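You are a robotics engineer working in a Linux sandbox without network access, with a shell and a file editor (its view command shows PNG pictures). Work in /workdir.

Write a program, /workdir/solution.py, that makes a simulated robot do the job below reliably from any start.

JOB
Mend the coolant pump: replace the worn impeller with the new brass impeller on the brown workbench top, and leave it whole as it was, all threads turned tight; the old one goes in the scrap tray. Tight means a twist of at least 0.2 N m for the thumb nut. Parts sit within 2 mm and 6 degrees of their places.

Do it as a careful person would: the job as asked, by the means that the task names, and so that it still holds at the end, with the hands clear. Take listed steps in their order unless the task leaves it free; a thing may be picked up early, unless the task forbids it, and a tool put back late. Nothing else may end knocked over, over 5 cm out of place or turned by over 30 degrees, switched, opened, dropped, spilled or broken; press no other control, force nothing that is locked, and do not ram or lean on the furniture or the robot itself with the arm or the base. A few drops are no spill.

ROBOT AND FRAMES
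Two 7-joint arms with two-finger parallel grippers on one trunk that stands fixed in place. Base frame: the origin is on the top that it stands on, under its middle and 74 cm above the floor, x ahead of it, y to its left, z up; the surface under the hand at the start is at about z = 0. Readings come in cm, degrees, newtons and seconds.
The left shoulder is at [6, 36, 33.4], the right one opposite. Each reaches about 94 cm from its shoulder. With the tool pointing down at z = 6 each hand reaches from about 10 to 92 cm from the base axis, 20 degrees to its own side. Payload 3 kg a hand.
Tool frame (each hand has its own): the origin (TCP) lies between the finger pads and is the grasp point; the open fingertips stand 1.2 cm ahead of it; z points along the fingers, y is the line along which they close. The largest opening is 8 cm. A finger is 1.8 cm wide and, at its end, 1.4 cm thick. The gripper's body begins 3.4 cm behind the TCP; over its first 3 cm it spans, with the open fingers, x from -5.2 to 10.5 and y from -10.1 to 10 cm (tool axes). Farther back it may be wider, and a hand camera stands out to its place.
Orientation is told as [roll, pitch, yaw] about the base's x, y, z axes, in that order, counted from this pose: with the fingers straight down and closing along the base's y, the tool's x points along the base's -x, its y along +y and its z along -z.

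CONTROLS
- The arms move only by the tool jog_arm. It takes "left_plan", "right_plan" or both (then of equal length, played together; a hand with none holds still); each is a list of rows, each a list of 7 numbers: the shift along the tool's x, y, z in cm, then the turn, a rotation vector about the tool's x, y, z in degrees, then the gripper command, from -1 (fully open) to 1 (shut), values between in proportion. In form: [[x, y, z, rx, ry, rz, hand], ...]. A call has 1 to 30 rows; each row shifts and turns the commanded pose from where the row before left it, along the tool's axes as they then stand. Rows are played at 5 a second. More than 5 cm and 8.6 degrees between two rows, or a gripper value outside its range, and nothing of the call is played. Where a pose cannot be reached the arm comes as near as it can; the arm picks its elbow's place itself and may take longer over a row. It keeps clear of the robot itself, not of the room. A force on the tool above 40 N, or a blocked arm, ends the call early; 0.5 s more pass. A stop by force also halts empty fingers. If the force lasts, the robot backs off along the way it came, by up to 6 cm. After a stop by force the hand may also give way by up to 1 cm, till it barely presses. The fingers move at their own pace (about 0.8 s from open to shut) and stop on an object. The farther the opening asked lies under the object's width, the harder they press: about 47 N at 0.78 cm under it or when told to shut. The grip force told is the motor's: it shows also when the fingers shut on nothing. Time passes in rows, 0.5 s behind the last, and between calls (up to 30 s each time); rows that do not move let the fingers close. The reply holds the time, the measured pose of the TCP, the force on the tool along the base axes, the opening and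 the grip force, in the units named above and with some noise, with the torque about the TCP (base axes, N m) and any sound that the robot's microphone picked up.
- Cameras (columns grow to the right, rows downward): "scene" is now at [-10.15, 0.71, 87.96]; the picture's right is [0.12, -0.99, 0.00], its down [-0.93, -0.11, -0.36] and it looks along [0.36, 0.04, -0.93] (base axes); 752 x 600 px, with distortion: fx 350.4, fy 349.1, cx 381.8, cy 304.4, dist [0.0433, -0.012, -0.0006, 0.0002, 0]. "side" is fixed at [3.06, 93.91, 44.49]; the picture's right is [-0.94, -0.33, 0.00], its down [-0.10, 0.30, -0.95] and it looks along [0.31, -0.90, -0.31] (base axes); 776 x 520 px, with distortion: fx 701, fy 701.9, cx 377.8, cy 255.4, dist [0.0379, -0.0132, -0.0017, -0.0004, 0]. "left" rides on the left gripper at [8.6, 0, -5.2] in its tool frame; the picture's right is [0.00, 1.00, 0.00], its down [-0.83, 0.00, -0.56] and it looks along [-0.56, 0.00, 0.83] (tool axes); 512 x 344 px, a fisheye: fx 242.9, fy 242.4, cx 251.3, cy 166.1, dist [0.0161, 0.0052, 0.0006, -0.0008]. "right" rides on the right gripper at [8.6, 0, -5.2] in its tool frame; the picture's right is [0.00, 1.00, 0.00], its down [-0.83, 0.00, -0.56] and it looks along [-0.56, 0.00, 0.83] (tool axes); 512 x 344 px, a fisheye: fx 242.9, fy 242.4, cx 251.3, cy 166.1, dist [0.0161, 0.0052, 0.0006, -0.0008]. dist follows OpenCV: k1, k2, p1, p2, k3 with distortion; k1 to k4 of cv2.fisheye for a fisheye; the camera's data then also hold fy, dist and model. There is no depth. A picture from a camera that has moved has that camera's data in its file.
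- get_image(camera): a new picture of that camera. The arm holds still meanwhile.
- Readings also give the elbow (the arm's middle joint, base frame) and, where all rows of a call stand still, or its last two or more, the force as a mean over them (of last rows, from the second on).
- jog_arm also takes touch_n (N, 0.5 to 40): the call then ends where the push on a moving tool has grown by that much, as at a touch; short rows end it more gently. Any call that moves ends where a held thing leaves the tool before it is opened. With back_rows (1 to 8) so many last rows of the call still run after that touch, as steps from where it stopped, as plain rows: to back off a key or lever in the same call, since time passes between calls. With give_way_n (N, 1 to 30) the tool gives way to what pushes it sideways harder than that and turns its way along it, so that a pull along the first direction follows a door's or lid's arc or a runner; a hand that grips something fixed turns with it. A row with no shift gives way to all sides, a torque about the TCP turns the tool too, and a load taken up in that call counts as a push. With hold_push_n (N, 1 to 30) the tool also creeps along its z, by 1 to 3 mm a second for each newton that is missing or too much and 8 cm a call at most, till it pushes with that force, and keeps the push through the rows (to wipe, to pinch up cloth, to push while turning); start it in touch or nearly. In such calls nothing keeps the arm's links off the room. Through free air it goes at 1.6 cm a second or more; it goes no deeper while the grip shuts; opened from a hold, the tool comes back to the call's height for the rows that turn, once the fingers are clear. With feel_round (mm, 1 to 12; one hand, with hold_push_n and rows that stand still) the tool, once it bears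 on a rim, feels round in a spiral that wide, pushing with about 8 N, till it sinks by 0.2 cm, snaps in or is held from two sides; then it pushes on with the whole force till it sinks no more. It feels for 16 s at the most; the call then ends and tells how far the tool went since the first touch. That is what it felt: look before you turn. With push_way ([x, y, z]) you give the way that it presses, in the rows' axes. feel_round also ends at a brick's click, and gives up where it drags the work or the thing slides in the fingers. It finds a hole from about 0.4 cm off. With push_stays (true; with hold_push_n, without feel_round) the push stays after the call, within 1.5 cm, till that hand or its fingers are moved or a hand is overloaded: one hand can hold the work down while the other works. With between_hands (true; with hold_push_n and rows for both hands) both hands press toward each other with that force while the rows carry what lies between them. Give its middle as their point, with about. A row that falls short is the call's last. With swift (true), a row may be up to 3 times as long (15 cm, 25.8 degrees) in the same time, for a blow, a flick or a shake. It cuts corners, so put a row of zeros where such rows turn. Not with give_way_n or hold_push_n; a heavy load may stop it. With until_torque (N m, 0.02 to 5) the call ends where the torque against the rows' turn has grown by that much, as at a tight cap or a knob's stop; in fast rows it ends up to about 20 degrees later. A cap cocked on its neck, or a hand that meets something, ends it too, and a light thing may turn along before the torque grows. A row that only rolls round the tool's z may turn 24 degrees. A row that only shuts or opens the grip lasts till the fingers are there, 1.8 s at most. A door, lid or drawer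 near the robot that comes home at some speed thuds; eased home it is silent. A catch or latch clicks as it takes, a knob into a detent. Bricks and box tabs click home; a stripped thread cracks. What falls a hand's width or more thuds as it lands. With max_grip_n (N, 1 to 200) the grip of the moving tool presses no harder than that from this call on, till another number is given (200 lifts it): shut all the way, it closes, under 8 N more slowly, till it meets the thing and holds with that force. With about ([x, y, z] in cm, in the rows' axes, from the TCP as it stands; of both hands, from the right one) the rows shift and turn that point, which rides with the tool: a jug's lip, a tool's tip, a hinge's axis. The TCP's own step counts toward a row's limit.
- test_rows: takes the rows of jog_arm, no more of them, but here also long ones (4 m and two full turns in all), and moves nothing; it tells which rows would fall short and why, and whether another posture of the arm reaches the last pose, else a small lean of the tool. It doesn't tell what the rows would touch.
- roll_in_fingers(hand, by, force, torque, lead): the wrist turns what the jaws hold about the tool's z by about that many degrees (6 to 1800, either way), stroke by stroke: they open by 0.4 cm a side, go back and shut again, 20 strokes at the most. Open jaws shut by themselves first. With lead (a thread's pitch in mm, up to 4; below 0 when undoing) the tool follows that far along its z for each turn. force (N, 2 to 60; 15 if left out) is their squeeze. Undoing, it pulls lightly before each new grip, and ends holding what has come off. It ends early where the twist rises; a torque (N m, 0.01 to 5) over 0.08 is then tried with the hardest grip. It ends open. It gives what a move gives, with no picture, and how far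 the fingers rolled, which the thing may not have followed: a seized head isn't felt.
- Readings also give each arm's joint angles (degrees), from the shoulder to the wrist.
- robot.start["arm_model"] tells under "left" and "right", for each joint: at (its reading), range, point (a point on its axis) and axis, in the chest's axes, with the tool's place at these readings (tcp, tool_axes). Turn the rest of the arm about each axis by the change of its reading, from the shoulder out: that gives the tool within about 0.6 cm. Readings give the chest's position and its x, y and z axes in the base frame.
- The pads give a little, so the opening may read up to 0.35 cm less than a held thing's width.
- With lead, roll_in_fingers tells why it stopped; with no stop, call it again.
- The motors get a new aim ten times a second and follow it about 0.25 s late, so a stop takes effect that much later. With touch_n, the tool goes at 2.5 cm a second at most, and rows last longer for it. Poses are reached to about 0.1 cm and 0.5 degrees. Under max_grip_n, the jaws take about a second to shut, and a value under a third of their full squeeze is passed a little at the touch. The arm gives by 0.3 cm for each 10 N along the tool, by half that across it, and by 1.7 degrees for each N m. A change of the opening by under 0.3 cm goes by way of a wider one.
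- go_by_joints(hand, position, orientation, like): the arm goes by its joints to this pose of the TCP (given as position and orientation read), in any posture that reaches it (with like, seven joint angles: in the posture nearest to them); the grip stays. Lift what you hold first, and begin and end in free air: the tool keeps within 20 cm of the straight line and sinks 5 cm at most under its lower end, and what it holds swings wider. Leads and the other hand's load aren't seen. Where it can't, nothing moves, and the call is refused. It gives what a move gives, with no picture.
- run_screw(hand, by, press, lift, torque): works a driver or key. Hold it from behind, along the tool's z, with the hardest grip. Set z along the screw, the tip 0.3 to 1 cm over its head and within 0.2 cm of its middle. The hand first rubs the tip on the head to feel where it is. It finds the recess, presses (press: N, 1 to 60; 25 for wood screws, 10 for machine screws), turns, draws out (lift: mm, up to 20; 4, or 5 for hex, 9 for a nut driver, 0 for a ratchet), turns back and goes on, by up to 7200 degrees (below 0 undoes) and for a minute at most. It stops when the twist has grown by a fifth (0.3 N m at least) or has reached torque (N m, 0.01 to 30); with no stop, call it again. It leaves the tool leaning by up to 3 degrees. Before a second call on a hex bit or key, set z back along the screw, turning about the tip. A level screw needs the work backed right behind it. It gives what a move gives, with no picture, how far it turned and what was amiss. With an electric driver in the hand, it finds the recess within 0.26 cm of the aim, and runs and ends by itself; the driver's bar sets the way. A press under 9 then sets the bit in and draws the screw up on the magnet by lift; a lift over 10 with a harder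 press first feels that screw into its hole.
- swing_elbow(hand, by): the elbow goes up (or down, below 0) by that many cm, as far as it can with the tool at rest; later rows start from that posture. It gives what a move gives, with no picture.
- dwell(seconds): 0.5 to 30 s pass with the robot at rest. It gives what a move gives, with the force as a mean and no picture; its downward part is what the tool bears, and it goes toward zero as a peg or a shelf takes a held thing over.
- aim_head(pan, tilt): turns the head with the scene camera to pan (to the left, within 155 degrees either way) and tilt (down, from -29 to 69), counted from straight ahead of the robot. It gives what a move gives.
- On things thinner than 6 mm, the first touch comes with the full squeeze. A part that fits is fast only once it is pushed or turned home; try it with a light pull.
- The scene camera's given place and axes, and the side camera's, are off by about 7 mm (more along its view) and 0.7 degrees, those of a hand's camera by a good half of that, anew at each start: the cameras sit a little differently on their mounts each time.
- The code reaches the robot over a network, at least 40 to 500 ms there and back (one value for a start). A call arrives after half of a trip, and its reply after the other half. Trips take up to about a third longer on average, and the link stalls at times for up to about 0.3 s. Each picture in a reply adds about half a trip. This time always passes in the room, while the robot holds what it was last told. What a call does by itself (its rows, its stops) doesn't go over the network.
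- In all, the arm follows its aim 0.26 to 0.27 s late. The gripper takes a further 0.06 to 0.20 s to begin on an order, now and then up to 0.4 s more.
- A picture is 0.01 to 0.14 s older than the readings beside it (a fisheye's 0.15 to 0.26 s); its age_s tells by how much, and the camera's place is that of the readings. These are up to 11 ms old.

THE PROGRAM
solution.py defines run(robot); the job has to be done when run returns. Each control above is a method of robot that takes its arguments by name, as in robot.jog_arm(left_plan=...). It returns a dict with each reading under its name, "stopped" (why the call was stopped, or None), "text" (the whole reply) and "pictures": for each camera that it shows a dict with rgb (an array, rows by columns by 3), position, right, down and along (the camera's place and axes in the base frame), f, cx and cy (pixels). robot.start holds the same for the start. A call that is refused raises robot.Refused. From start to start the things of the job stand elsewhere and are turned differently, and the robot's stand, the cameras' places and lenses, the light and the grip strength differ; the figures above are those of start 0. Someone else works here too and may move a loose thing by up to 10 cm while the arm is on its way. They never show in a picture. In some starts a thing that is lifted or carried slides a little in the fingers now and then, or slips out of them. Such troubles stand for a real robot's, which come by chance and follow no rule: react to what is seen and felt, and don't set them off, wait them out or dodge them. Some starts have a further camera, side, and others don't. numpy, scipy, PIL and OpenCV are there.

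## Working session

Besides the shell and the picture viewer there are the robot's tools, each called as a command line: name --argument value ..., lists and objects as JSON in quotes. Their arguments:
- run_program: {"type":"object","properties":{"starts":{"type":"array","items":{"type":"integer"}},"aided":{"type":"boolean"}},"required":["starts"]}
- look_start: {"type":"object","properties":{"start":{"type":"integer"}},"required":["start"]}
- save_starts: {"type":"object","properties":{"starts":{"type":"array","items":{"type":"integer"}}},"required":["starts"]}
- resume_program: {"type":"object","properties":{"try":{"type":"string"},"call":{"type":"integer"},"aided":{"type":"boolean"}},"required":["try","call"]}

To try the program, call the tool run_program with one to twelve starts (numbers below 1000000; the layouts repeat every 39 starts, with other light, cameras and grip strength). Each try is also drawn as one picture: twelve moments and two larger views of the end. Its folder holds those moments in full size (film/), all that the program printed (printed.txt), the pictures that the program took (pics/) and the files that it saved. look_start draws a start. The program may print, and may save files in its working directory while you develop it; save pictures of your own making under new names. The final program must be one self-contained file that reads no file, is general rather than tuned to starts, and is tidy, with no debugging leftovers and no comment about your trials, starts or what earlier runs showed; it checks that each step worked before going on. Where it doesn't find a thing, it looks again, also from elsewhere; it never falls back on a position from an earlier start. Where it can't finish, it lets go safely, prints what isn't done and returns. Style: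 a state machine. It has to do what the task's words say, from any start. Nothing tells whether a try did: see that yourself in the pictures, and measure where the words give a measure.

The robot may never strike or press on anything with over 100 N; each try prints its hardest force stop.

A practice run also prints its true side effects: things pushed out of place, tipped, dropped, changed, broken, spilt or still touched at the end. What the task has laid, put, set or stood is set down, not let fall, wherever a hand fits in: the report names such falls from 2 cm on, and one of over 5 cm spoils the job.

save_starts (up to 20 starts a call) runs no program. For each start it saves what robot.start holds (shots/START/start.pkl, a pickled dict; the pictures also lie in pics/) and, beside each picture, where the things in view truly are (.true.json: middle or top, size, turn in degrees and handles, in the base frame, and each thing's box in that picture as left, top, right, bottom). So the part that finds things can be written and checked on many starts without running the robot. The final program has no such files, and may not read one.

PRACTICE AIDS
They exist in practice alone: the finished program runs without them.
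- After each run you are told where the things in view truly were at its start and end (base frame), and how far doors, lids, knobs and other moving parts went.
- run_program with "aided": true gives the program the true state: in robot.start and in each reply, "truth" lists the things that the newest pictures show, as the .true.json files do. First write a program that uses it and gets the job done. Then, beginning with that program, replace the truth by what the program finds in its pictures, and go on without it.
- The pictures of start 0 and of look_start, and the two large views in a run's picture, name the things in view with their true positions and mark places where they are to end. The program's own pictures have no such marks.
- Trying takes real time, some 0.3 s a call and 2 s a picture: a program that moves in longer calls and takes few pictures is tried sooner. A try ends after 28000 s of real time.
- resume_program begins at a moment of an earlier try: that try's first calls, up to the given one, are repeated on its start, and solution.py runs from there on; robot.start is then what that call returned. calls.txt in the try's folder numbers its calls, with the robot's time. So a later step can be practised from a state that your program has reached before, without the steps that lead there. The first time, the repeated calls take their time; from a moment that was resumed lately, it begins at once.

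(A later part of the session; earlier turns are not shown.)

```bash
cd /workdir; cat src/d_job.py
```

```text
from c_arm import *
#---


# The job

class Place(Enum):
    PUMP = auto()
    HAND = auto()
    BENCH = auto()
    TRAY = auto()
    LOST = auto()


class State(Enum):
    SURVEY = auto()         # find the pump, and choose the arm that works on it
    MEASURE = auto()        # measure the pump with the hand's camera
    MAP = auto()            # find the new impeller, the tray and free room
    CHOOSE = auto()         # decide on the next step from where the parts are
    UNSCREW = auto()
    INSPECT = auto()        # tell whether an uncovered impeller is the worn one
    LIFT_OFF = auto()
    PARK = auto()
    SCRAP = auto()
    PICK = auto()
    SEARCH = auto()         # look for a part that isn't where it was
    FIT = auto()
    RUN_DOWN = auto()
    TIGHTEN = auto()
    CHANGE_ARMS = auto()    # for a tray that only the other arm reaches
    FINISH = auto()
    GIVE_UP = auto()
    DONE = auto()


@dataclass(eq=False)
class Part:
    kind: Kind
    seat: np.ndarray = None     # the TCP's pose while it is held in its place on the pump
    place: Place = Place.PUMP
    xy: np.ndarray = None       # where it was last seen or put
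    yaw: float = 0.0            # the yaw that grips it there as it has to be held
    spot: tuple = None          # where it is to be parked
    hold: tuple = (0.0, 0.0)    # how far ahead of and above its usual place the TCP holds it
    inspected: bool = False
    regrip: bool = False        # it has to be set down and taken anew before it is fitted
    yaws: list = None           # of a nut: the range in which the hand can turn it
    turns: float = 0.0          # of a nut: how far it stands above tight


class Job:
    def __init__(self, robot):
        self.robot = robot
        self.arm, self.other = Arm(robot, 'left'), Arm(robot, 'right')
        self.pump = self.pump_yaw = self.bench = self.tray = None
        self.stack, self.nuts = [], []
        self.part = self.worn = self.new = None
        self.refused = []
        self.tight = self.far_tray = self.arms_changed = False
        self.troubles, self.visits = [], Counter()

    def run(self):
        state = State.SURVEY
        while state is not State.DONE:
            state = self.step(state)

    def step(self, state):
        """Do one state and tell the next. A state that keeps failing or coming back ends the job."""
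        key = state, self.part
        self.visits[key] += state is not State.CHOOSE
        if state is not State.GIVE_UP and (self.visits[key] > 12 or self.troubles.count(key) > 4 or len(self.troubles) > 25):
            return State.GIVE_UP
        try:
            return getattr(self, state.name.lower())()
        except (Trouble, self.robot.Refused) as trouble:
            print(f'{state.name.lower()}: {trouble}')
            self.troubles.append(key)
            if isinstance(trouble, Lost):
                self.part.place, self.part.xy = Place.LOST, self.arm.pose[:2]
            if state is State.GIVE_UP:
                return State.DONE
            return State.CHOOSE if self.bench else state

    @property
    def parts(self):
        return list(dict.fromkeys(part for part in self.stack + self.nuts + [self.worn, self.new] if part))

    def lying(self):
        """The parts on the bench, but for the one that is being worked on."""
        return [part for part in self.parts if part.place is Place.BENCH and part is not self.part and part.xy is not None]

    def scene(self, pan):
        """A picture of the head's camera; once the pump is measured, its plate corrects the camera's place."""
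        self.robot.aim_head(pan=pan, tilt=65)
        view = View(self.robot.get_image(camera='scene')['pictures']['scene'])
        if self.stack:
            grid = Grid(self.pump, 17, 0.25)
            outer, plate, inner = (1.0 * in_box(grid.offsets(13), self.pump_yaw, PLATE, extra) for extra in (1, 0, -1))
            edge = grid.match(view.shows('bench', grid.xy, 0.4), outer - 2 * plate + inner)
            view.origin[:2] -= grid.best(edge * grid.within(self.pump, 4))[0] - self.pump
        return view

    def tries(self, state):
        return self.troubles.count((state, self.part))

    # Getting to know the bench

    def survey(self):
        tries = self.tries(State.SURVEY)
        for arm in (self.arm, self.other):
            arm.move(arm.home + [0, 0, 3 * tries, 0, 0, 0])
        self.pump = spot_pump(self.scene((0, -30, 30)[tries % 3]), Grid((30, 0), 60, 0.5))
        if self.pump is None:
            raise Trouble('the pump is not to be seen')
        self.other, self.arm = sorted((self.arm, self.other), key=lambda arm: length(self.pump - arm.base))
        self.arm.hub = self.pump - 6 * heading(self.arm.azimuth(self.pump))
        self.other.stow()
        return State.MEASURE

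    def measure(self):
        arm, tries = self.arm, self.tries(State.MEASURE)
        arm.swing_to(arm.hub)
        views = [arm.look_from(self.pump, 27 + tries, arm.easy_yaw(self.pump) + 25 * arm.sign * tries)]
        found = nut_pair(views[0], self.pump)
        if found is None:
            raise Trouble('the thumb nuts are not to be seen')
        xy, yaw = found[0], arm.easy_yaw(found[0]) + wrap(found[1] - arm.easy_yaw(found[0]), 180)
        for turn, ahead, aside in ((-50, 0, 5), (0, 2, -6), (70, -2, 5)):
            turn, aside = yaw + arm.sign * turn, arm.sign * aside
            views.append(arm.look_from(xy + ahead * heading(turn) + aside * heading(turn + 90), 17 + tries, turn))
        self.pump, self.pump_yaw, mount, agreement = adjust(views, xy, yaw)
        if agreement < 0.5:
            raise Trouble('the views of the pump do not agree')
        arm.mount = mount
        askew = self.pump_yaw + 35 * arm.sign       # lets the hand's body pass between the studs
        self.stack = [Part(kind, upright(self.pump, foot + kind.grip, self.pump_yaw if kind is COVER else askew))
                      for kind, foot in STACK]
        self.nuts = [Part(NUT, upright(self.pump + side * STUD * heading(self.pump_yaw), NUT_SEAT + NUT.grip, askew))
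                     for side in (1, -1)]
        self.new = Part(IMPELLER, place=Place.BENCH)
        return State.MAP

    def overview(self, tries=0):
        """Take the hand out of the head's view, and look at the bench; each try looks from elsewhere."""
        arm = self.arm
        pan, way = ((0, 1.0), (-20, 0.5), (20, 0.0))[tries % 3]
        xy = arm.hub + way * (arm.home[:2] - arm.hub)
        arm.swing_to(xy)
        view = self.scene(float(bearing(self.pump)) / 2 + pan)
        arm.swing_to(arm.hub)
        return view

    def draw_map(self, view):
        loose = [(part.kind, part.xy) for part in self.parts if part.place is Place.BENCH]
        self.bench = Bench(view, self.pump, self.pump_yaw, loose, self.other.base)
        for part in self.parts:
            part.spot = None

    def find_tray(self):
        """Look round from over the hub for the scrap tray."""
        arm = self.arm
        for turn in (-30, 45, -120, 120):
            view = arm.look_from(arm.hub, LOOKOUT, arm.easy_yaw(arm.hub) + turn * arm.sign)
            self.tray = spot_tray(view, Grid(self.pump, 50, 0.4))
            if self.tray:
                return
        raise Trouble('the scrap tray is not to be seen')

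    def map(self):
        view = self.overview(self.tries(State.MAP))
        self.find_tray()
        grid = Grid(self.pump, 55, 0.5)
        allowed = grid.within(self.pump, 42) & ~in_box(grid.xy - self.pump, self.pump_yaw, PLATE)
        for xy in spot_parts(view, grid, IMPELLER, allowed):
            if self.look_for(self.new, xy, LOOKOUT, 6):
                self.draw_map(view)
                return State.CHOOSE
        raise Trouble('the new impeller is not to be seen')

    def look_for(self, part, near, z, reach, yaw=None):
        """Look from above near for a part on the bench, and note its place and turn."""
        arm = self.arm
        view = arm.look_from(near, z, arm.safe_yaw(near) if yaw is None else yaw)
        taken = [other.xy for other in self.lying()]
        xy = locate(view, part.kind, near, reach, taken=taken)
        if xy is None or in_box(xy - self.pump, self.pump_yaw, PLATE):
            return False
        if part.kind is COVER:
            xy, yaw = lug_line(view, xy, 0.0)
            part.yaw += wrap(yaw - part.yaw, 180)
        elif part.kind is IMPELLER:
            yaw = bore_yaw(view, xy, 0.0) + self.stack[0].seat[3] - self.pump_yaw
            part.yaw += wrap(yaw - part.yaw, 60)
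        part.xy = xy - arm.squint @ arm.level_axes
        return True

    # Deciding

    def choose(self):
        if self.part and self.part.place is Place.LOST:
            return State.SEARCH
        if self.worn is None:
            at_hand = [part for place in (Place.PUMP, Place.HAND) for part in self.stack + self.nuts if part.place is place]
            return self.bring(at_hand[-1], State.PARK)
        if self.worn.place in (Place.PUMP, Place.HAND) or self.worn.place is Place.BENCH and not self.far_tray:
            return self.bring(self.worn, State.PARK if self.far_tray else State.SCRAP)
        for self.part in self.stack + self.nuts:
            if self.part.place is not Place.PUMP:
                return self.bring(self.part, State.FIT)
            if self.part.turns > 1:
                return State.RUN_DOWN
        self.part = None
        if not self.tight:
            return State.TIGHTEN
        return State.FINISH if self.worn.place is Place.TRAY else State.CHANGE_ARMS

    def bring(self, part, goal):
        """The next state on a part's way to the state that puts it away."""
        self.part = part
        if part.place is Place.BENCH:
            return State.PICK
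        if part.place is Place.HAND:
            return State.PARK if part.regrip else goal
        if part.kind is IMPELLER and not part.inspected:
            return State.INSPECT
        return State.UNSCREW if part.kind is NUT else State.LIFT_OFF

    # Taking apart

    def grasp(self, part, goal):
        """Shut the fingers round a part, with the TCP at goal."""
        arm, kind = self.arm, part.kind
        arm.travel(goal)
        arm.open(kind.opening)
        arm.approach(goal, kind.height - kind.grip + 1.6)
        if arm.lower(goal, 0.3) and arm.pose[2] > goal[2] + 0.25:
            raise Trouble(f'the fingers do not get round the {kind.name}')
        if arm.pose[2] < goal[2] - 0.08:
            arm.rise(goal[2] - arm.pose[2])
        arm.close(kind.width)
        miss = arm.pose - goal
        part.place, part.hold = Place.HAND, (miss[:2] @ heading(goal[3]), miss[2])

    def come_to(self, nut):
        """Bring the open fingers round a nut on its stud."""
        arm, xy = self.arm, nut.seat[:2]
        yaws = [np.clip(arm.pose[3], *nut.yaws)] if nut.yaws else arm.safe_yaw(xy) + np.array([0, -30, 30, -60, 60])
        goal = arm.travel(*(upright(xy, nut.seat[2] + PITCH * nut.turns, yaw) for yaw in yaws))
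        nut.yaws = nut.yaws or arm.yaw_range(goal[2])
        arm.open(NUT_PLAY)
        arm.approach(goal, 1.5)
        if arm.lower(goal, 0.3):
            raise Trouble('the fingers do not get round the thumb nut')

    def stroke(self, nut, degrees, force, step=23.0, torque=None):
        """Take a new hold of a nut and turn it, below 0 to do it up. Whether it withstood the torque, and the turn."""
        arm = self.arm
        back = nut.yaws[0 if degrees > 0 else 1] - arm.pose[3]
        rise = nut.seat[2] + PITCH * nut.turns - arm.pose[2]
        arm.grip = arm.grip_for(NUT_PLAY)
        arm.close(NUT.width, force, before=[arm.row()] + arm.turns(back, rise=rise))
        start = arm.pose[3]
        degrees = np.clip(degrees, nut.yaws[0] - start, nut.yaws[1] - start)
        stopped = arm.jog(arm.turns(degrees, step, PITCH * degrees / 360), **({'until_torque': torque} if torque else {}))
        nut.turns = max(0.0, nut.turns + (arm.pose[3] - start) / 360)
        return stopped, abs(arm.pose[3] - start)

    def unscrew(self):
        arm, nut = self.arm, self.part
        self.come_to(nut)
        while nut.turns < 10:
            self.stroke(nut, 360, 25)
            if nut.turns > 5.8:
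                arm.jog([arm.row(rise=0.35)] + [arm.row()] * 3)
                if arm.reading('mean force')[2] > -3.5:
                    nut.place, nut.turns = Place.HAND, 0.0
                    arm.jog([arm.row()], max_grip_n=FIRM)
                    arm.rise(1.2)
                    return State.CHOOSE
                arm.jog([arm.row(rise=-0.35)])
        nut.turns = 5.0
        raise Trouble('the thumb nut does not come off')

    def inspect(self):
        part, arm = self.part, self.arm
        view = arm.look_from(self.pump + 4 * heading(part.seat[3]), CARRY, part.seat[3])
        foot = part.seat[2] - IMPELLER.grip
        disc = self.pump + np.linspace(1.1, 2.2, 12)[:, None, None] * heading(np.arange(0, 360, 5))
        part.inspected = True
        if view.shows('brass', disc, foot + 0.5).mean() < 0.45:
            part.kind, self.worn = WORN, part
            self.new.seat, self.new.inspected = part.seat, True
            self.stack[self.stack.index(part)] = self.new
        elif part is self.stack[0]:
            part.inspected = False
            raise Trouble('neither impeller looks worn')
        return State.CHOOSE

    def lift_off(self):
        self.grasp(self.part, self.part.seat)
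        self.arm.rise(max(2.0, (STUD_TOP if self.part.kind is COVER else SHAFT_TOP) + 2.2 - self.part.seat[2]))
        return State.CHOOSE

    def open_to(self, xy, yaws):
        """Whether the hand may try to set something down at a place with these yaws."""
        allowed = self.arm.winds_to(xy, yaws)
        for place, yaw in self.refused:
            allowed &= (length(xy - place) > 3) | (abs(wrap(yaws - yaw)) > 25)
        return allowed

    def plan_spots(self):
        """Find a spot for the held part that leaves room for all that may follow."""
        arm = self.arm
        waiting = [part for part in self.stack + self.nuts if part.place is Place.PUMP and self.worn is None]
        parts = sorted(set(waiting + [self.part]), key=lambda part: (-part.kind.height, self.parts.index(part)))
        xy = Grid(self.pump.round(), 36, 1.0).xy.reshape(-1, 2)
        xy = xy[arm.spans(xy) & (xy[:, 0] > 9) & (length(xy - self.pump) < 30)]
        yaws = self.pump_yaw + np.arange(-180, 181, 15)
        allowed = self.open_to(xy[:, None], yaws)
        shared = allowed & self.other.spans(xy)[:, None]
        lowest = self.worn or self.stack[0]
        lying = [(part.kind, part.xy, self.grip_yaws(part)[0]) for part in self.lying()]
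        for parts in (parts, [self.part]):
            wishes = [(part.kind, shared if part is lowest else allowed) for part in parts]
            spots = self.bench.arrange(wishes, xy, yaws, lying)
            if spots:
                for part, spot in zip(parts, spots):
                    part.spot = spot
                return
        raise Trouble('there is no room on the bench')

    def set_down(self, goal):
        """Set the held part down with the TCP at about goal, and let go."""
        arm, part = self.arm, self.part
        touched = arm.lower(goal + [0, 0, 1.0, 0, 0, 0], 0.5) or arm.lower(goal - [0, 0, 0.8, 0, 0, 0], 0.2)
        if not touched or arm.pose[2] > goal[2] + part.hold[1] + 0.45:
            self.refused.append((goal[:2], goal[3]))
            raise Trouble(f'the {part.kind.name} does not come to rest where it should')
        part.xy, part.yaw = arm.pose[:2], arm.pose[3]
        arm.open(part.kind.opening)
        part.place, part.regrip = Place.BENCH, False

    def park(self):
        arm, part = self.arm, self.part
        if self.troubles[-1:] == [(State.PARK, part)]:
            self.draw_map(self.overview())
        for _ in range(12):
            if part.spot is None:
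                self.plan_spots()
            goal = arm.reach_first([upright(part.spot[0], part.kind.grip, part.spot[1])])
            if goal is not None:
                break
            self.refused.append(part.spot)
            part.spot = None
        else:
            raise Trouble('no free spot is in reach')
        self.set_down(goal)
        put = part.xy
        if self.look_for(part, put, CARRY, 1.5, part.yaw) and length(part.xy - put) < 0.5:
            arm.squint += 0.5 * arm.level_axes @ (part.xy - put)
        return State.CHOOSE

    def tray_poses(self):
        """Poses that stand the worn impeller in the tray: first upright ones, then such that lean to reach it."""
        arm, (middle, tray_yaw) = self.arm, self.tray
        distance, sides = length(middle - arm.base), heading(tray_yaw + np.array([0, 90]))
        nearer = (np.clip(distance, REACH[0] + 3, REACH[1] - 3) - distance) * heading(arm.azimuth(middle))
        away = -heading(bearing(arm.obstacle(middle)))
        play = np.array(TRAY) - 4.0
        places = [middle + np.clip(sides @ shift, -play, play) @ sides for shift in (nearer, nearer / 3 + away)]
        yaws = arm.safe_yaw(middle) + np.array(sorted(range(-330, 331, 30), key=abs))
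        return [upright(xy, TRAY_FLOOR + WORN.grip + 1.9 * np.sin(np.radians(abs(lean))), yaw, lean)
                for lean in (0, 8, -8, 16, -16, 24) for xy in places for yaw in yaws[self.open_to(xy, yaws)]
                if arm.spans(xy + 0.36 * lean * heading(yaw))
                and self.bench.gap(self.bench.fixed, HAND, xy + 0.1 * lean * heading(yaw), yaw) > 0.3]

    def scrap(self):
        arm = self.arm
        if self.tray is None:
            self.find_tray()
        goal = arm.reach_first(self.tray_poses())
        if goal is None:
            if self.arms_changed:
                raise Trouble('neither arm reaches the scrap tray')
            self.far_tray = True
            return State.CHOOSE
        expected, self.tray = self.tray[0], spot_tray(arm.look(), Grid(self.tray[0], 22, 0.25))
        if self.tray is None or length(self.tray[0] - expected) > 1.0:
            raise Trouble('the scrap tray is not where it was')
        self.set_down(goal)
        arm.travel(goal)
        seen = locate(arm.look(), self.worn.kind, self.worn.xy, 4.0, TRAY_FLOOR) is not None
        self.worn.place = Place.TRAY if seen else Place.LOST
        return State.CHOOSE

    # Putting together

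    def grip_yaws(self, part):
        """The yaws at which a part on the bench can be gripped, the best first."""
        arm, kind = self.arm, part.kind
        yaws = part.yaw + kind.period * np.arange(-12, 13)
        yaws = yaws[arm.winds_to(part.xy, yaws)]
        solid = self.bench.blocked.copy()
        for other in self.lying():
            if other is not part:
                solid |= self.bench.paint(body(other.kind), other.xy, other.yaw)
        room = np.minimum(self.bench.gap(self.bench.tall, HAND, part.xy, yaws),
                          self.bench.gap(solid, fingers(kind), part.xy, yaws))
        return yaws[np.argsort(0.001 * abs(yaws - part.yaw) - np.minimum(room, 0.7))]

    def pick(self):
        arm, part = self.arm, self.part
        yaw = next((yaw for yaw in self.grip_yaws(part)[:8] if arm.route(upright(part.xy, part.kind.grip, yaw))), None)
        if yaw is None:
            raise Trouble(f'the {part.kind.name} is out of reach')
        expected = part.xy
        if not self.look_for(part, expected, CARRY, 3, yaw):
            part.place = Place.LOST
            return State.CHOOSE
        if not arm.squint.any() and self.arms_changed and length(part.xy - expected) < 1.5:
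            arm.squint, part.xy = arm.level_axes @ (part.xy - expected), expected
        turn = wrap(part.yaw - yaw, part.kind.period)
        if length(part.xy - expected) > 1.5 or abs(turn) > 10:
            return State.PICK
        self.grasp(part, upright(part.xy, part.kind.grip, yaw + turn))
        return State.CHOOSE

    def search(self):
        part = self.part
        for turn in (0, 60 * self.arm.sign):
            if self.look_for(part, part.xy, LOOKOUT, 14, self.arm.safe_yaw(part.xy) - turn):
                part.place = Place.BENCH
                for other in self.parts:
                    other.spot = None
                return State.CHOOSE
        view = self.overview(self.tries(State.SEARCH))
        grid = Grid(self.pump, 55, 0.5)
        allowed = grid.within(self.pump, 45) & ~in_box(grid.xy - self.pump, self.pump_yaw, PLATE)
        for other in self.lying():
            allowed &= ~grid.within(other.xy, other.kind.radius + 1)
        if any(self.look_for(part, xy, LOOKOUT, 6) for xy in spot_parts(view, grid, part.kind, allowed)):
            part.place = Place.BENCH
            self.draw_map(view)
            return State.CHOOSE
        raise Trouble(f'the {part.kind.name} is not to be seen')

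    def fit(self):
        arm, part, kind = self.arm, self.part, self.part.kind
        seat = part.seat.copy()
        if kind is NUT:
            seat[2:4] = THREAD_TOP + NUT.grip, np.clip(arm.pose[3], *part.yaws)
        seat[:3] += at_height(part.hold[0] * heading(seat[3]), part.hold[1])
        entry = {NUT: STUD_TOP, COVER: STUD_TOP, IMPELLER: SHAFT_TOP}.get(kind, seat[2] - kind.grip + 1.8)
        arm.travel(seat)
        part.regrip = True
        arm.approach(seat, entry + kind.grip + 0.6 - seat[2])
        arm.lower(seat - [0, 0, 0.2, 0, 0, 0], 0.25)
        for turn in (0, 9, -18):
            if turn and arm.pose[2] > seat[2] + 0.2:
                arm.press(12, turn if kind is not COVER else turn / 6)
            if not turn or arm.pose[2] > seat[2] + 0.2:
                arm.press(int(4 + 4 * (arm.pose[2] - seat[2])))
        if abs(arm.pose[2] - seat[2]) > 0.2:
            height = arm.pose[2] - seat[2]
            arm.rise(2.0)
            raise Trouble(f'the {kind.name} stays {height:.1f} cm above its seat')
        if kind is IMPELLER:
            self.centre_on_shaft()
        arm.open(kind.opening - 0.4)
        part.place, part.regrip = Place.PUMP, False
        part.turns = (THREAD_TOP - NUT_SEAT) / PITCH if kind is NUT else 0.0
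        return State.CHOOSE

    def centre_on_shaft(self):
        """Turn the held impeller to the middle of the play that it has on the shaft."""
        arm, ends = self.arm, []
        for turn in (15, -24):
            arm.jog(arm.turns(turn, 1.5), until_torque=0.07)
            ends.append(arm.pose[3])
        arm.jog(arm.turns(np.mean(ends) - arm.pose[3], 2))

    def run_down(self):
        """Screw a nut on until it is within a turn of the cover, so that the cover is drawn down evenly."""
        nut = self.part
        if length(self.arm.pose[:3] - nut.seat[:3]) > 1:
            self.come_to(nut)
        while nut.turns > 1:
            self.stroke(nut, -360 * (nut.turns - 0.9), 10)
        self.arm.open(NUT_PLAY)
        return State.CHOOSE

    def turn_until(self, nut, torque, step, most):
        """Do a nut up until it withstands a torque; how far it turned."""
        self.come_to(nut)
        total = 0.0
        while total < most:
            stopped, turned = self.stroke(nut, -30 * step, FIRM, step, torque)
            total += turned
            if stopped:
                self.arm.open(NUT_PLAY)
                return total
        self.arm.open(NUT_PLAY)
        raise Trouble('the thumb nut does not get tight')

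    def tighten(self):
        arm = self.arm
        for torque, step, most in ((0.08, 5, 1100), (TIGHTEN, 2, 400)):
            for nut in self.nuts:
                self.turn_until(nut, torque, step, most)
        for nut in self.nuts:
            if self.turn_until(nut, PROOF, 2, 200) > 14:
                raise Trouble('a thumb nut still turned')
            arm.rise(1.8)
            arm.open(1.0)
            arm.lower(upright(nut.seat[:2], NUT_SEAT + NUT.height + 0.7, arm.pose[3]), 0.12)
            height = arm.pose[2] - 1.2 - NUT.height - NUT_SEAT
            arm.rise(1.0)
            if abs(height) > 0.2:
                raise Trouble(f'a thumb nut stands {height:.1f} cm too high')
        self.tight = True
        return State.CHOOSE

    def change_arms(self):
        self.arm.stow()
        self.arm, self.other = self.other, self.arm
        self.arms_changed, self.far_tray = True, False
        self.arm.hub = self.worn.xy
        self.draw_map(self.overview())
        return State.CHOOSE

    # Ending

    def finish(self):
        with suppress(Trouble, self.robot.Refused):
            self.arm.withdraw()
        print('The pump is mended, and the worn impeller lies in the scrap tray.')
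        return State.DONE

    def give_up(self):
        arm = self.arm
        undone = [f'the {part.kind.name} is not on the pump' for part in self.stack + self.nuts if part.place is not Place.PUMP]
        if self.worn is None or self.worn.place is not Place.TRAY:
            undone.append('the worn impeller is not in the scrap tray')
        if not self.tight:
            undone.append('the thumb nuts are not done up')
        print('Not done:', '; '.join(undone))
        if self.part and self.part.place is Place.HAND:
            with suppress(Trouble, self.robot.Refused):
                self.park()
            if self.part.place is Place.HAND:
                arm.lower(np.r_[arm.pose[:2], 1.0, arm.pose[3:]], 0.5)
        arm.open(arm.reading('finger_gap') + 1)
        arm.rise(max(0.0, LOOKOUT - arm.pose[2]))
        return State.DONE


def run(robot):
    Job(robot).run()
```

```bash
cd /workdir; cat src/z_dev.py; for f in build ed vm crop mont layouts ik kin; do echo "## $f"; cat dev/$f.py; done; nproc; free -g | head -2
```

```text
from d_job import *
#---


# ---- development hook
import pickle, os, time, copy
RESUME = None
T0 = time.time()
np.set_printoptions(precision=2, suppress=True, linewidth=200)
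LOG = open('log.txt', 'w', buffering=1)
def log(*a): print(*a, file=LOG)
_print = print
def print(*a, **k):
    if 'file' in k: return _print(*a, **k)
    _print(*a); _print('PRINT', *a, file=LOG)

class Spy:
    def __init__(s, robot): s.__dict__.update(r=robot, n=0, truth=[], t=0, start=robot.start, Refused=robot.Refused, pics=0)
    def __getattr__(s, name):
        def call(**kw):
            if time.time() - T0 > 2100 or s.n > 2500: raise SystemExit('watchdog')
            out = getattr(s.r, name)(**kw); s.n += 1
            s.t = out.get('t', s.t)
            if out.get('truth') and name == 'get_image': s.truth = out['truth']
            side = 'left' if 'left_plan' in kw else 'right' if 'right_plan' in kw else kw.get('hand')
            if name == 'get_image':
                p = dict(out['pictures'][kw['camera']]); p['rgb'] = cv2.imencode('.png', p['rgb'])[1]
                pickle.dump(dict(pic=p, truth=out.get('truth'), mount=JOB.arm.mount if kw['camera'] != 'scene' else np.zeros(6), state=STATE, part=JOB.part and JOB.part.kind.name), open(f'v{s.n:04d}.pkl', 'wb'))
                log(f'  {s.n} image {kw["camera"]}')
            elif name == 'test_rows': log(f'  {s.n} test {len(kw[side+"_plan"])}', str(out.get(f'{side} hand would fall short'))[:150])
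            elif side:
                g = lambda k: out.get(f'{side}_{k}')
                extra = [l for l in out['text'].split('\n') if l and not l.startswith(('left_', 'right_', 'left joints', 'right joints', 'chest', 'head', 't:', 'stopped'))]
                log(f'  {s.n} t{s.t} {name[:4]}{len(kw.get(side+"_plan", []))}', ' '.join(f'{k[:5]}={v}' for k, v in kw.items() if k in ('touch_n', 'until_torque', 'hold_push_n', 'max_grip_n', 'feel_round')),
                    g('position'), g('orientation'), 'F', g('mean force') or g('ft_force'), 'Tz', g('wrist_torque')[2], 'gap', g('finger_gap'), g('finger_force'), 'el', [round(v) for v in g('elbow')], 'STOP ' + out['stopped'][:40] if out['stopped'] else '', ' '.join(extra)[:160])
            return out
        return call

NAMES = {'thumb nut': 'thumb nut', 'cover': 'suction cover', 'chamber': 'stage chamber', 'impeller': 'brass impeller', 'worn impeller': 'worn impeller'}
def true_of(kind, xy):
    L = [t for t in SPY.truth or [] if t['name'] == NAMES[kind.name]]
    return min(L, key=lambda t: length(np.array(t['centre'][:2]) - xy)) if L else None

_look_for = Job.look_for
def look_for(s, part, near, z, *a, **k):
    ok = _look_for(s, part, near, z, *a, **k); t = true_of(part.kind, part.xy if ok else near)
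    if t: log('SEEN', SPY.n, part.kind.name, z, ok, 'err', part.xy - t['centre'][:2] if ok else None, 'yaw', round(wrap(part.yaw - t['yaw'] - (s.stack[0].seat[3] - s.pump_yaw if part.kind is IMPELLER else 0), part.kind.period), 1), 'true', t['centre'], t['tilt'])
    else: log('SEEN', SPY.n, part.kind.name, z, ok, part.xy)
    return ok
Job.look_for = look_for
_adjust = adjust
def adjust(sightings, xy, yaw):
    out = _adjust(sightings, xy, yaw); t = true_of(COVER, xy)
    log('ADJUST', len(sightings), out[0], round(out[1], 2), out[2][:3], np.degrees(out[2][3:]), round(out[3], 2), t and t['centre']); return out

def run(robot):
    global JOB, SPY, STATE
    SPY = Spy(robot); state = State.SURVEY
    if RESUME and robot.start['t'] > 0:
        d = pickle.load(open(RESUME, 'rb')); JOB = thaw(d); state = State[d['state']]; SPY.n = d['n']
    else: JOB = Job(SPY)
    while state is not State.DONE:
        STATE = state.name
        if time.time() - T0 > 2100: raise SystemExit('watchdog')
        if state is State.CHOOSE or state is State.MAP: pickle.dump(freeze(JOB, state), open(f's{SPY.n:04d}.pkl', 'wb'))
        if state is not State.CHOOSE: log('==', state.name, JOB.part and JOB.part.kind.name, 'call', SPY.n, 't', SPY.t, 'cpu', round(time.process_time()))
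        state = JOB.step(state)

import io
class P(pickle.Pickler):
    def persistent_id(s, o):
        if o is SPY: return 'spy'
        if isinstance(o, Kind): return ('kind', o.name)
        if isinstance(o, Enum): return ('enum', type(o).__name__, o.name)
        if isinstance(o, type) and o.__name__ in ('Job', 'Arm', 'Part', 'Bench', 'Grid', 'View'): return ('class', o.__name__)
    def reducer_override(s, o):
        if type(o).__name__ in ('Job', 'Arm', 'Part', 'Bench', 'Grid', 'View'):
            d = dict(o.__dict__)
            if 'reply' in d: d['reply'] = {k: v for k, v in d['reply'].items() if k != 'pictures'}
            import copyreg; return copyreg._reconstructor, (type(o), object, None), d
        return NotImplemented
class U(pickle.Unpickler):
    def persistent_load(s, i):
        if i == 'spy': return SPY
        if i[0] == 'kind': return {k.name: k for k in (NUT, COVER, CHAMBER, IMPELLER, WORN)}[i[1]]
        if i[0] == 'enum': return globals()[i[1]][i[2]]
        return globals()[i[1]]
import zlib
def freeze(job, state):
    b = io.BytesIO(); P(b).dump(job); return dict(job=zlib.compress(b.getvalue(), 1), state=state.name, n=SPY.n)
def thaw(d):
    job = U(io.BytesIO(zlib.decompress(d['job']))).load()
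    for k, v in Job(SPY).__dict__.items(): job.__dict__.setdefault(k, v)
    for a in (job.arm, job.other):
        for k, v in Arm(SPY, a.side).__dict__.items(): a.__dict__.setdefault(k, v)
        a.reply = SPY.start
    return job


MODE = None
def truth_now(kind):
    arm = JOB.arm; arm.look(); t = true_of(kind, arm.pose[:2])
    if t:
        d = np.array(t['centre']) - arm.pose[:3]
        log('HELD', SPY.n, 'rel', arm.level_axes @ d[:2], round(d[2], 2), 'yaw', round(wrap(t['yaw'] - arm.pose[3]), 1), 'tilt', t['tilt'], t['centre'])
    else: log('HELD', SPY.n, 'unseen')

def juggle(s):
    arm, part = s.arm, s.part
    goal = upright(part.xy, part.kind.grip, arm.pose[3])
    for k in range(7):
        s.cycles = k
        side = goal + np.r_[8 * heading(bearing(arm.base + [25, 0] - goal[:2])), 0, 0, 0, 0]
        arm.move(goal + [0, 0, 11.3, 0, 0, 0], side + [0, 0, 11.3, 0, 0, 0])
        truth_now(part.kind)
        arm.move(goal + [0, 0, 11.3, 0, 0, 0], goal + [0, 0, 1.5, 0, 0, 0])
        arm.lower(goal - [0, 0, 0.8, 0, 0, 0], 0.3)
        arm.open(part.kind.opening); arm.close(part.kind.width)

if MODE in ('juggle', 'scrap'):
    _choose = Job.choose
    def choose(s):
        if s.worn is None: s.worn, s.tight, s.juggled = s.new, True, MODE == 'scrap'
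        if s.new.place is Place.HAND and not s.juggled:
            s.juggled = True; log('== JUGGLE'); juggle(s)
        return _choose(s)
    Job.choose = choose
## build
import sys,glob
args=sys.argv[1:]; dev=bool(args) and args[0]=='dev'
out=''
for f in sorted(glob.glob('/workdir/src/*.py')):
    if 'z_dev' in f and not dev: continue
    out+=open(f).read().split('#---\n',1)[-1]
for a in args[1:]:
    if '/' in a: out=out.replace('RESUME = None',f'RESUME = "/workdir/runs/{a}.pkl"')
    else: out=out.replace('MODE = None',f'MODE = "{a}"')
compile(out,'solution.py','exec'); open('/workdir/solution.py','w').write(out); print(len(out.split('\n')),'lines')
## ed
J='/workdir/src/d_job.py'; A='/workdir/src/c_arm.py'; V='/workdir/src/a_vision.py'; B='/workdir/src/b_bench.py'; Z='/workdir/src/z_dev.py'
def sub(f,a,b,n=1):
    s=open(f).read(); assert s.count(a)>=1,(f,a); s=s.replace(a,b) if n==0 else s.replace(a,b,n); open(f,'w').write(s)
def between(f,a,b,new):
    s=open(f).read(); i=s.index(a); j=s.index(b,i); open(f,'w').write(s[:i]+new+s[j:])
## vm
import sys,pickle,cv2,numpy as np
sys.path.insert(0,'/workdir/dev'); sys.path.insert(0,'/workdir/src')
from mont import mont
def vload(f):
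    d=pickle.load(open(f,'rb')); d['pic']=dict(d['pic']); d['pic']['rgb']=cv2.imdecode(d['pic']['rgb'],1); return d
if __name__=='__main__':
    out,cols,sc=sys.argv[1],int(sys.argv[2]),float(sys.argv[3]); fs=sys.argv[4:]; crop=None
    if ',' in fs[0]: crop=[int(v) for v in fs[0].split(',')]; fs=fs[1:]
    ims=[]
    for f in fs:
        d=vload(f); i=d['pic']['rgb'][:,:,::-1].copy()
        if crop: i=i[crop[1]:crop[3],crop[0]:crop[2]]
        i=cv2.resize(i,None,fx=sc,fy=sc,interpolation=cv2.INTER_CUBIC)
        cv2.putText(i,'/'.join(f.split('/')[-2:])[:-4]+' '+d['state'],(4,14),0,0.45,(0,255,0),1); ims.append(i)
    cv2.imwrite(out,mont(ims,cols))
## crop
import sys; from vm import *
from a_vision import *
def crop(f,xyz,half=4.5,n=300):
    d=vload(f); v=View(d['pic'],d['mount']); c=v.project(np.array(xyz[:2]),xyz[2]); r=243*half/length(np.array(xyz)-v.origin)
    M=np.array([[2*r/n,0,c[0]-r],[0,2*r/n,c[1]-r]]); i=cv2.warpAffine(d['pic']['rgb'][:,:,::-1],M,(n,n),flags=cv2.INTER_CUBIC|cv2.WARP_INVERSE_MAP)
    cv2.putText(i,'/'.join(f.split('/')[-2:])[:-4],(4,14),0,0.45,(0,255,0),1); return i
if __name__=='__main__':
    R='/workdir/runs/'
    L=[('024_start36/v0351',(45.7,-1.9,1.4),3),('024_start36/v0355',(45.7,-1.9,1.4),3),('024_start36/v0136',(17.9,-4.1,.8),3),('024_start6/v0331',(27.5,-20.2,9.3),3),('024_start2/v0305',(32.5,-11.6,1.6),8),
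       ('022_start9/v0081',(8.5,-7.2,.9),4),('022_start9/v0085',(8.5,-7.2,.9),4),('024_start36/v0184',(38,-25.2,1.3),4.5),('024_start36/v0207',(31,1,.9),4),('024_start36/v0167',(37,-14.9,1.3),8)]
    cv2.imwrite('/workdir/my/a.png',mont([crop(R+f+'.pkl',p,h) for f,p,h in L],5))
## mont
import sys,pickle,cv2,numpy as np
def load(f):
    if f.endswith('.pkl'):
        d=pickle.load(open(f,'rb')); p=list(d['pictures'].values())[0]; return p['rgb'][:,:,::-1].copy()
    return cv2.imread(f)
def mont(ims,cols):
    h=max(i.shape[0] for i in ims); w=max(i.shape[1] for i in ims)
    rows=(len(ims)+cols-1)//cols; M=np.zeros((rows*h,cols*w,3),np.uint8)
    for k,i in enumerate(ims): M[k//cols*h:k//cols*h+i.shape[0],k%cols*w:k%cols*w+i.shape[1]]=i if i.ndim==3 else i[...,None]
    return M
if __name__=='__main__':
    out,cols,sc=sys.argv[1],int(sys.argv[2]),float(sys.argv[3]); fs=sys.argv[4:]; crop=None
    if ',' in fs[0]: crop=[int(v) for v in fs[0].split(',')]; fs=fs[1:]
    ims=[]
    for f in fs:
        i=load(f)
        if crop: i=i[crop[1]:crop[3],crop[0]:crop[2]]
        i=cv2.resize(i,None,fx=sc,fy=sc,interpolation=cv2.INTER_CUBIC)
        cv2.putText(i,f.split('/')[-1],(4,14),0,0.5,(0,255,0),1); ims.append(i)
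    cv2.imwrite(out,mont(ims,cols))
## layouts
import json,glob,numpy as np
def things(s):
    T={}
    for f in glob.glob(f'/workdir/shots/{s}/pics/*.true.json'):
        for t in json.load(open(f))['things']:
            T[(t['name'],tuple(t.get('centre',t.get('top'))))]=t
    return list(T.values())
if __name__=='__main__':
  for s in range(39):
    T=things(s); g=lambda n:[t for t in T if t['name']==n]
    c=g('suction cover'); 
    if not c: print(s,'no cover',[t['name'] for t in T]); continue
    c=c[0]; P=np.array(c['centre'][:2]); u=np.array([np.cos(np.radians(c['yaw'])),np.sin(np.radians(c['yaw']))])
    L=g('pump leaflet')[0]; lu=np.array([np.cos(np.radians(L['yaw'])),np.sin(np.radians(L['yaw']))]); ln=np.array([-lu[1],lu[0]])
    def d(p):
        q=p-L['centre'][:2]; return np.hypot(max(abs(q@lu)-21,0),max(abs(q@ln)-9.65,0))
    tr=g('scrap tray'); im=[t for t in g('brass impeller') if t['centre'][2]<2]
    o=f"{s:2d} P{P} y{c['yaw']:.0f} ch{len(g('stage chamber'))} leaf nut {min(d(P+5.2*u),d(P-5.2*u)):.1f} ctr {d(P):.1f}"
    if tr: t=np.array(tr[0]['centre'][:2]); o+=f" tray {t} L{np.hypot(*(t-[6,36])):.0f} R{np.hypot(*(t-[6,-36])):.0f} leaf{d(t):.0f}"
    if im: t=np.array(im[0]['centre'][:2]); o+=f" imp {t} L{np.hypot(*(t-[6,36])):.0f} R{np.hypot(*(t-[6,-36])):.0f} P{np.hypot(*(t-P)):.0f} post{np.hypot(*t):.0f} leaf{d(t):.0f}"
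    print(o)
## ik
import pickle,numpy as np
from scipy.spatial.transform import Rotation as Ro
from scipy.optimize import least_squares
np.set_printoptions(precision=1,suppress=True,linewidth=170)
S=pickle.load(open('/workdir/shots/0/start.pkl','rb')); M=S['arm_model']
def axes(rpy): return Ro.from_euler('xyz',rpy,degrees=True).as_matrix()@np.diag([-1.,1,-1])
def fk(side,q,pts=False):
    m=M[side]; J=m['joints']; R=np.eye(3); t=np.zeros(3); P=[]
    for j,a in zip(J,q):
        p=np.array(j['point']); P.append(R@p+t+[0,0,33.4]); r=Ro.from_rotvec(np.array(j['axis'])/np.linalg.norm(j['axis'])*(a-j['at']),degrees=True).as_matrix()
        t=t+R@(p-r@p); R=R@r
    out=R@m['tcp']+t+[0,0,33.4],R@np.array(m['tool_axes']).T
    return (*out,np.array(P)) if pts else out
def ik(side,p,A,q0):
    rg=np.array([j['range'] for j in M[side]['joints']],float)
    def f(q):
        a,b=fk(side,q); return np.r_[a-p,30*Ro.from_matrix(b.T@A).as_rotvec(),0.002*(q-q0)]
    r=least_squares(f,np.clip(q0,rg[:,0]+11,rg[:,1]-11),bounds=(rg[:,0]+10,rg[:,1]-10)); return r.x,np.linalg.norm(r.fun[:6])
if __name__=='__main__':
    print({k:(v if k!='joints' else [j['range'] for j in v]) for k,v in M['left'].items()})
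    for P in ((30,0,42),(36,0,42)):
      for side,s in (('left',1),('right',-1)):
        for spin in (45,135,-45,-135):
            z=np.array([0,-s,0.]); x=np.array([np.cos(np.radians(spin)),0,np.sin(np.radians(spin))]); A=np.c_[x,np.cross(z,x),z]
            q,e=ik(side,np.array(P,float),A,np.array([20,-10,10,125,0,70,0.]))
            print(P,side,spin,q,round(e,2),'rpy',Ro.from_matrix(A@np.diag([-1.,1,-1])).as_euler('xyz',degrees=True),'elbow',fk(side,q,True)[2][3],'wrist',fk(side,q,True)[2][5])
## kin
import numpy as np, pickle
from scipy.spatial.transform import Rotation as Rot
from scipy.optimize import least_squares
R0=np.diag([-1.,1,-1])
class Kin:
    def __init__(s,start,hand):
        m=start['arm_model'][hand]
        s.at=np.array(m['at']); s.rng=np.array(m['range'])
        s.pt=np.array(m['point'])+[0,0,33.4]; s.ax=np.array(m['axis']); s.ax/=np.linalg.norm(s.ax,axis=1)[:,None]
        s.tcp=np.array(m['tcp'])+[0,0,33.4]; s.R=np.array(m['tool_axes']).T
    def fk(s,q):
        R=np.eye(3); t=np.zeros(3); pts=[]
        for i in range(7):
            pts.append(R@s.pt[i]+t)
            Ri=Rot.from_rotvec(s.ax[i]*np.radians(q[i]-s.at[i])).as_matrix()
            t=t+R@(s.pt[i]-Ri@s.pt[i]); R=R@Ri
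        return R@s.tcp+t,R@s.R,np.array(pts)
    def ik(s,p,R,q0,w=0.002):
        def f(q):
            a,b,_=s.fk(q)
            return np.r_[a-p,30*Rot.from_matrix(b@R.T).as_rotvec(),w*(q-q0)]
        r=least_squares(f,np.clip(q0,s.rng[:,0]+1,s.rng[:,1]-1),bounds=(s.rng[:,0],s.rng[:,1]))
        return r.x,np.linalg.norm(r.fun[:6])
if __name__=='__main__':
    np.set_printoptions(precision=1,suppress=True)
    st=pickle.load(open('shots/0/start.pkl','rb'))
    k=Kin(st,'right')
    for z in (1,8,15,22):
      for r in (14,16,18,20,22,25,30,70,75,80,83):
        q,e=k.ik(np.array([6+r,-36,z]),R0,np.array([0,0,0,130,0,50,0.]))
        print(z,r,q,round(e,2))
2
               total        used        free      shared  buff/cache   available
Mem:               3           0           3           0           0           3
```

```bash
cd /workdir; ls runs | tr '\n' ' '; ls shots | tr '\n' ' '; cd dev; python layouts.py 2>&1 | head -60
```

```text
003_start5 004_start5 005_start5 006_start5 007_start5 008_start5 009_start5 010_start5 011_start5 012_start5 013_start5 014_start5 015_start13 015_start14 015_start38 015_start9 016_start10 016_start13 016_start29 016_start7 017_start38 018_start38 018_start5 019_start0 019_start38 019_start5 020_start0 020_start38 021_start0 022_start10 022_start13 022_start15 022_start2 022_start21 022_start24 022_start29 022_start30 022_start31 022_start38 022_start7 022_start9 023_start11 023_start13 023_start14 023_start21 023_start23 023_start25 023_start28 023_start29 023_start30 023_start31 023_start37 023_start7 024_start1 024_start13 024_start15 024_start2 024_start21 024_start29 024_start36 024_start38 024_start4 024_start6 024_start7 024_start9 025_start29 026_start29 0 1 10 11 12 13 14 15 16 17 18 19 2 20 21 22 23 24 25 26 27 28 29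 3 30 31 32 33 34 35 36 37 38 4 5 6 7 8 9  0 P[22.5 20. ] y-90 ch2 leaf nut 22.9 ctr 23.1 imp [30.7 31.3] L25 R72 P14 post44 leaf14
 1 P[ 30.1 -19.4] y-45 ch2 leaf nut 15.4 ctr 16.7 tray [ 53.9 -39.7] L90 R48 leaf23 imp [ 12.8 -15.1] L52 R22 P18 post20 leaf22
 2 P[ 22.5 -10. ] y-90 ch2 leaf nut 25.5 ctr 25.9 tray [ 33.4 -30.1] L72 R28 leaf14 imp [15.5  7.5] L30 R45 P19 post17 leaf34
 3 P[ 30.  -19.5] y-45 ch2 leaf nut 22.9 ctr 23.3 tray [ 47.9 -41.4] L88 R42 leaf28 imp [14.3 -8.3] L45 R29 P19 post17 leaf25
 4 P[ 30.  -19.5] y-45 ch2 leaf nut 17.3 ctr 18.2 tray [ 52.3 -41.8] L91 R47 leaf26 imp [21.7 -8. ] L47 R32 P14 post23 leaf14
 5 P[ 27.5 -15. ] y-90 ch2 leaf nut 21.5 ctr 22.0 tray [ 31.7 -35.8] L76 R26 leaf16 imp [26.5 -0.6] L42 R41 P14 post27 leaf25
 6 P[ 27.5 -15. ] y-90 ch2 leaf nut 14.2 ctr 15.5 tray [ 35.  -39.5] L81 R29 leaf15 imp [24.5  1.9] L39 R42 P17 post25 leaf22
 7 P[ 22.5 -10. ] y-90 ch2 leaf nut 24.6 ctr 25.7 tray [ 26.9 -37.5] L76 R21 leaf28 imp [  9.7 -12.1] L48 R24 P13 post16 leaf39
 8 P[ 30.1 -19.4] y-45 ch2 leaf nut 15.7 ctr 16.6 tray [ 43.7 -40.2] L85 R38 leaf26 imp [ 16.1 -14.2] L51 R24 P15 post21 leaf20
 9 P[ 30.  -19.5] y-45 ch2 leaf nut 13.3 ctr 14.2 tray [ 41.1 -35.6] L80 R35 leaf21 imp [ 9.4 -8.1] L44 R28 P24 post12 leaf17
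10 P[ 30.1 -19.4] y-45 ch2 leaf nut 17.2 ctr 18.7 tray [ 43.1 -37.7] L83 R37 leaf29 imp [10.6 -5.3] L42 R31 P24 post12 leaf16
11 P[ 27.5 -15. ] y-90 ch2 leaf nut 16.3 ctr 17.3 tray [ 26.8 -38.7] L78 R21 leaf15 imp [36.1  3.4] L44 R50 P20 post36 leaf12
12 P[ 27.5 -20. ] y-90 ch2 leaf nut 21.8 ctr 22.8 tray [ 45.8 -47.4] L92 R41 leaf16 imp [15.6 -0.6] L38 R37 P23 post16 leaf30
13 P[ 22.5 -20. ] y-90 ch2 leaf nut 20.3 ctr 21.6 tray [ 24.6 -38.9] L77 R19 leaf17 imp [9.9 0.1] L36 R36 P24 post10 leaf39
14 P[ 27.5 -15. ] y-90 ch2 leaf nut 13.9 ctr 15.0 tray [ 29.8 -38.6] L78 R24 leaf21 imp [27.2  5.2] L37 R46 P20 post28 leaf20
15 P[ 30.  -19.5] y-45 ch2 leaf nut 11.6 ctr 13.0 tray [ 57.4 -35.1] L88 R51 leaf16 imp [19.3 -8.9] L47 R30 P15 post21 leaf9
16 P[ 30.  -19.5] y-45 ch2 leaf nut 19.2 ctr 21.0 tray [ 52.2 -39.7] L89 R46 leaf30 imp [ 15.6 -13.2] L50 R25 P16 post20 leaf21
17 P[ 27.5 -15. ] y-90 ch2 leaf nut 24.9 ctr 24.9 tray [ 36.8 -37.3] L80 R31 leaf17 imp [13.3 -1.9] L39 R35 P19 post13 leaf39
18 P[ 27.5 -20. ] y-90 ch2 leaf nut 23.7 ctr 24.1 tray [ 33.4 -45.3] L86 R29 leaf19 imp [33.1 -5.5] L50 R41 P16 post34 leaf20
19 P[ 27.5 -20. ] y-90 ch2 leaf nut 22.2 ctr 22.5 tray [ 36.6 -39.6] L82 R31 leaf17 imp [ 12.6 -12.4] L49 R25 P17 post18 leaf37
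20 P[ 27.5 -15. ] y-90 ch2 leaf nut 24.0 ctr 24.3 tray [ 36.4 -34.8] L77 R30 leaf17 imp [24.1  2.1] L38 R42 P17 post24 leaf27
21 P[ 27.5 -25. ] y-90 ch2 leaf nut 20.5 ctr 21.9 tray [ 28.3 -49.3] L88 R26 leaf27 imp [37.9 -0.8] L49 R48 P26 post38 leaf12
22 P[ 27.5 -15. ] y-90 ch2 leaf nut 21.5 ctr 21.6 tray [ 35.5 -34.4] L76 R30 leaf14 imp [26.5  9.5] L34 R50 P25 post28 leaf23
23 P[ 27.5 -20. ] y-90 ch2 leaf nut 21.8 ctr 21.8 tray [ 28.1 -43.7] L83 R23 leaf22 imp [29.   2.2] L41 R45 P22 post29 leaf20
24 P[ 30.  -19.5] y-45 ch2 leaf nut 20.7 ctr 22.2 tray [ 48.3 -40.7] L88 R43 leaf32 imp [ 11.  -20.3] L57 R16 P19 post23 leaf32
25 P[ 27.5 -15. ] y-90 ch2 leaf nut 22.1 ctr 22.7 tray [ 27.1 -34.2] L73 R21 leaf25 imp [25.5 -0.8] L42 R40 P14 post26 leaf23
26 P[ 27.5 -15. ] y-90 ch2 leaf nut 23.5 ctr 24.6 tray [ 31.2 -41.3] L81 R26 leaf19 imp [14.8  4.4] L33 R41 P23 post15 leaf41
27 P[ 30.  -19.5] y-45 ch2 leaf nut 13.9 ctr 14.8 tray [ 54.5 -39.8] L90 R49 leaf21 imp [16.2 -6.1] L43 R32 P19 post17 leaf11
28 P[ 27.5 -15. ] y-90 ch2 leaf nut 20.1 ctr 21.4 imp [16.7 -4.7] L42 R33 P15 post17 leaf35
29 P[ 22.5 -25. ] y-90 ch2 leaf nut 22.8 ctr 22.9 tray [ 33.2 -56.2] L96 R34 leaf19 imp [16.  -8.8] L46 R29 P17 post18 leaf30
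30 P[ 30.  -19.5] y-45 ch2 leaf nut 18.3 ctr 19.7 tray [ 59.5 -30.1] L85 R54 leaf16 imp [18.   1.4] L37 R39 P24 post18 leaf8
31 P[ 27.5 -15. ] y-90 ch2 leaf nut 20.1 ctr 20.3 tray [ 32.5 -45.1] L85 R28 leaf20 imp [36.4  3.6] L44 R50 P21 post37 leaf10
32 P[ 27.5 -20. ] y-90 ch2 leaf nut 17.3 ctr 18.5 tray [ 34.4 -45.4] L86 R30 leaf12 imp [26.1  2.4] L39 R43 P22 post26 leaf25
33 P[ 30.  -19.5] y-45 ch2 leaf nut 17.1 ctr 17.2 tray [ 42.2 -36.6] L81 R36 leaf21 imp [16.6 -9.2] L46 R29 P17 post19 leaf19
34 P[ 30.1 -19.4] y-45 ch2 leaf nut 24.0 ctr 24.3 tray [ 45.  -41.6] L87 R39 leaf29 imp [21.6 -5.2] L44 R35 P17 post22 leaf21
35 P[ 30.1 -19.4] y-45 ch2 leaf nut 18.2 ctr 19.1 tray [ 45.6 -38.6] L84 R40 leaf18 imp [15.6 -0.5] L38 R37 P24 post16 leaf20
36 P[ 22.5 -20. ] y-90 ch2 leaf nut 25.8 ctr 26.4 tray [ 34.1 -40.7] L82 R28 leaf18 imp [32.2 -7.2] L51 R39 P16 post33 leaf15
37 P[ 27.5 -25. ] y-90 ch2 leaf nut 18.0 ctr 18.1 tray [ 30.7 -48.5] L88 R28 leaf16 imp [ 19.1 -10.3] L48 R29 P17 post22 leaf26
38 P[ 30.  -19.5] y-45 ch2 leaf nut 12.3 ctr 13.6 tray [ 56.4 -35.2] L87 R50 leaf16 imp [ 18.4 -10.9] L49 R28 P14 post21 leaf12
```

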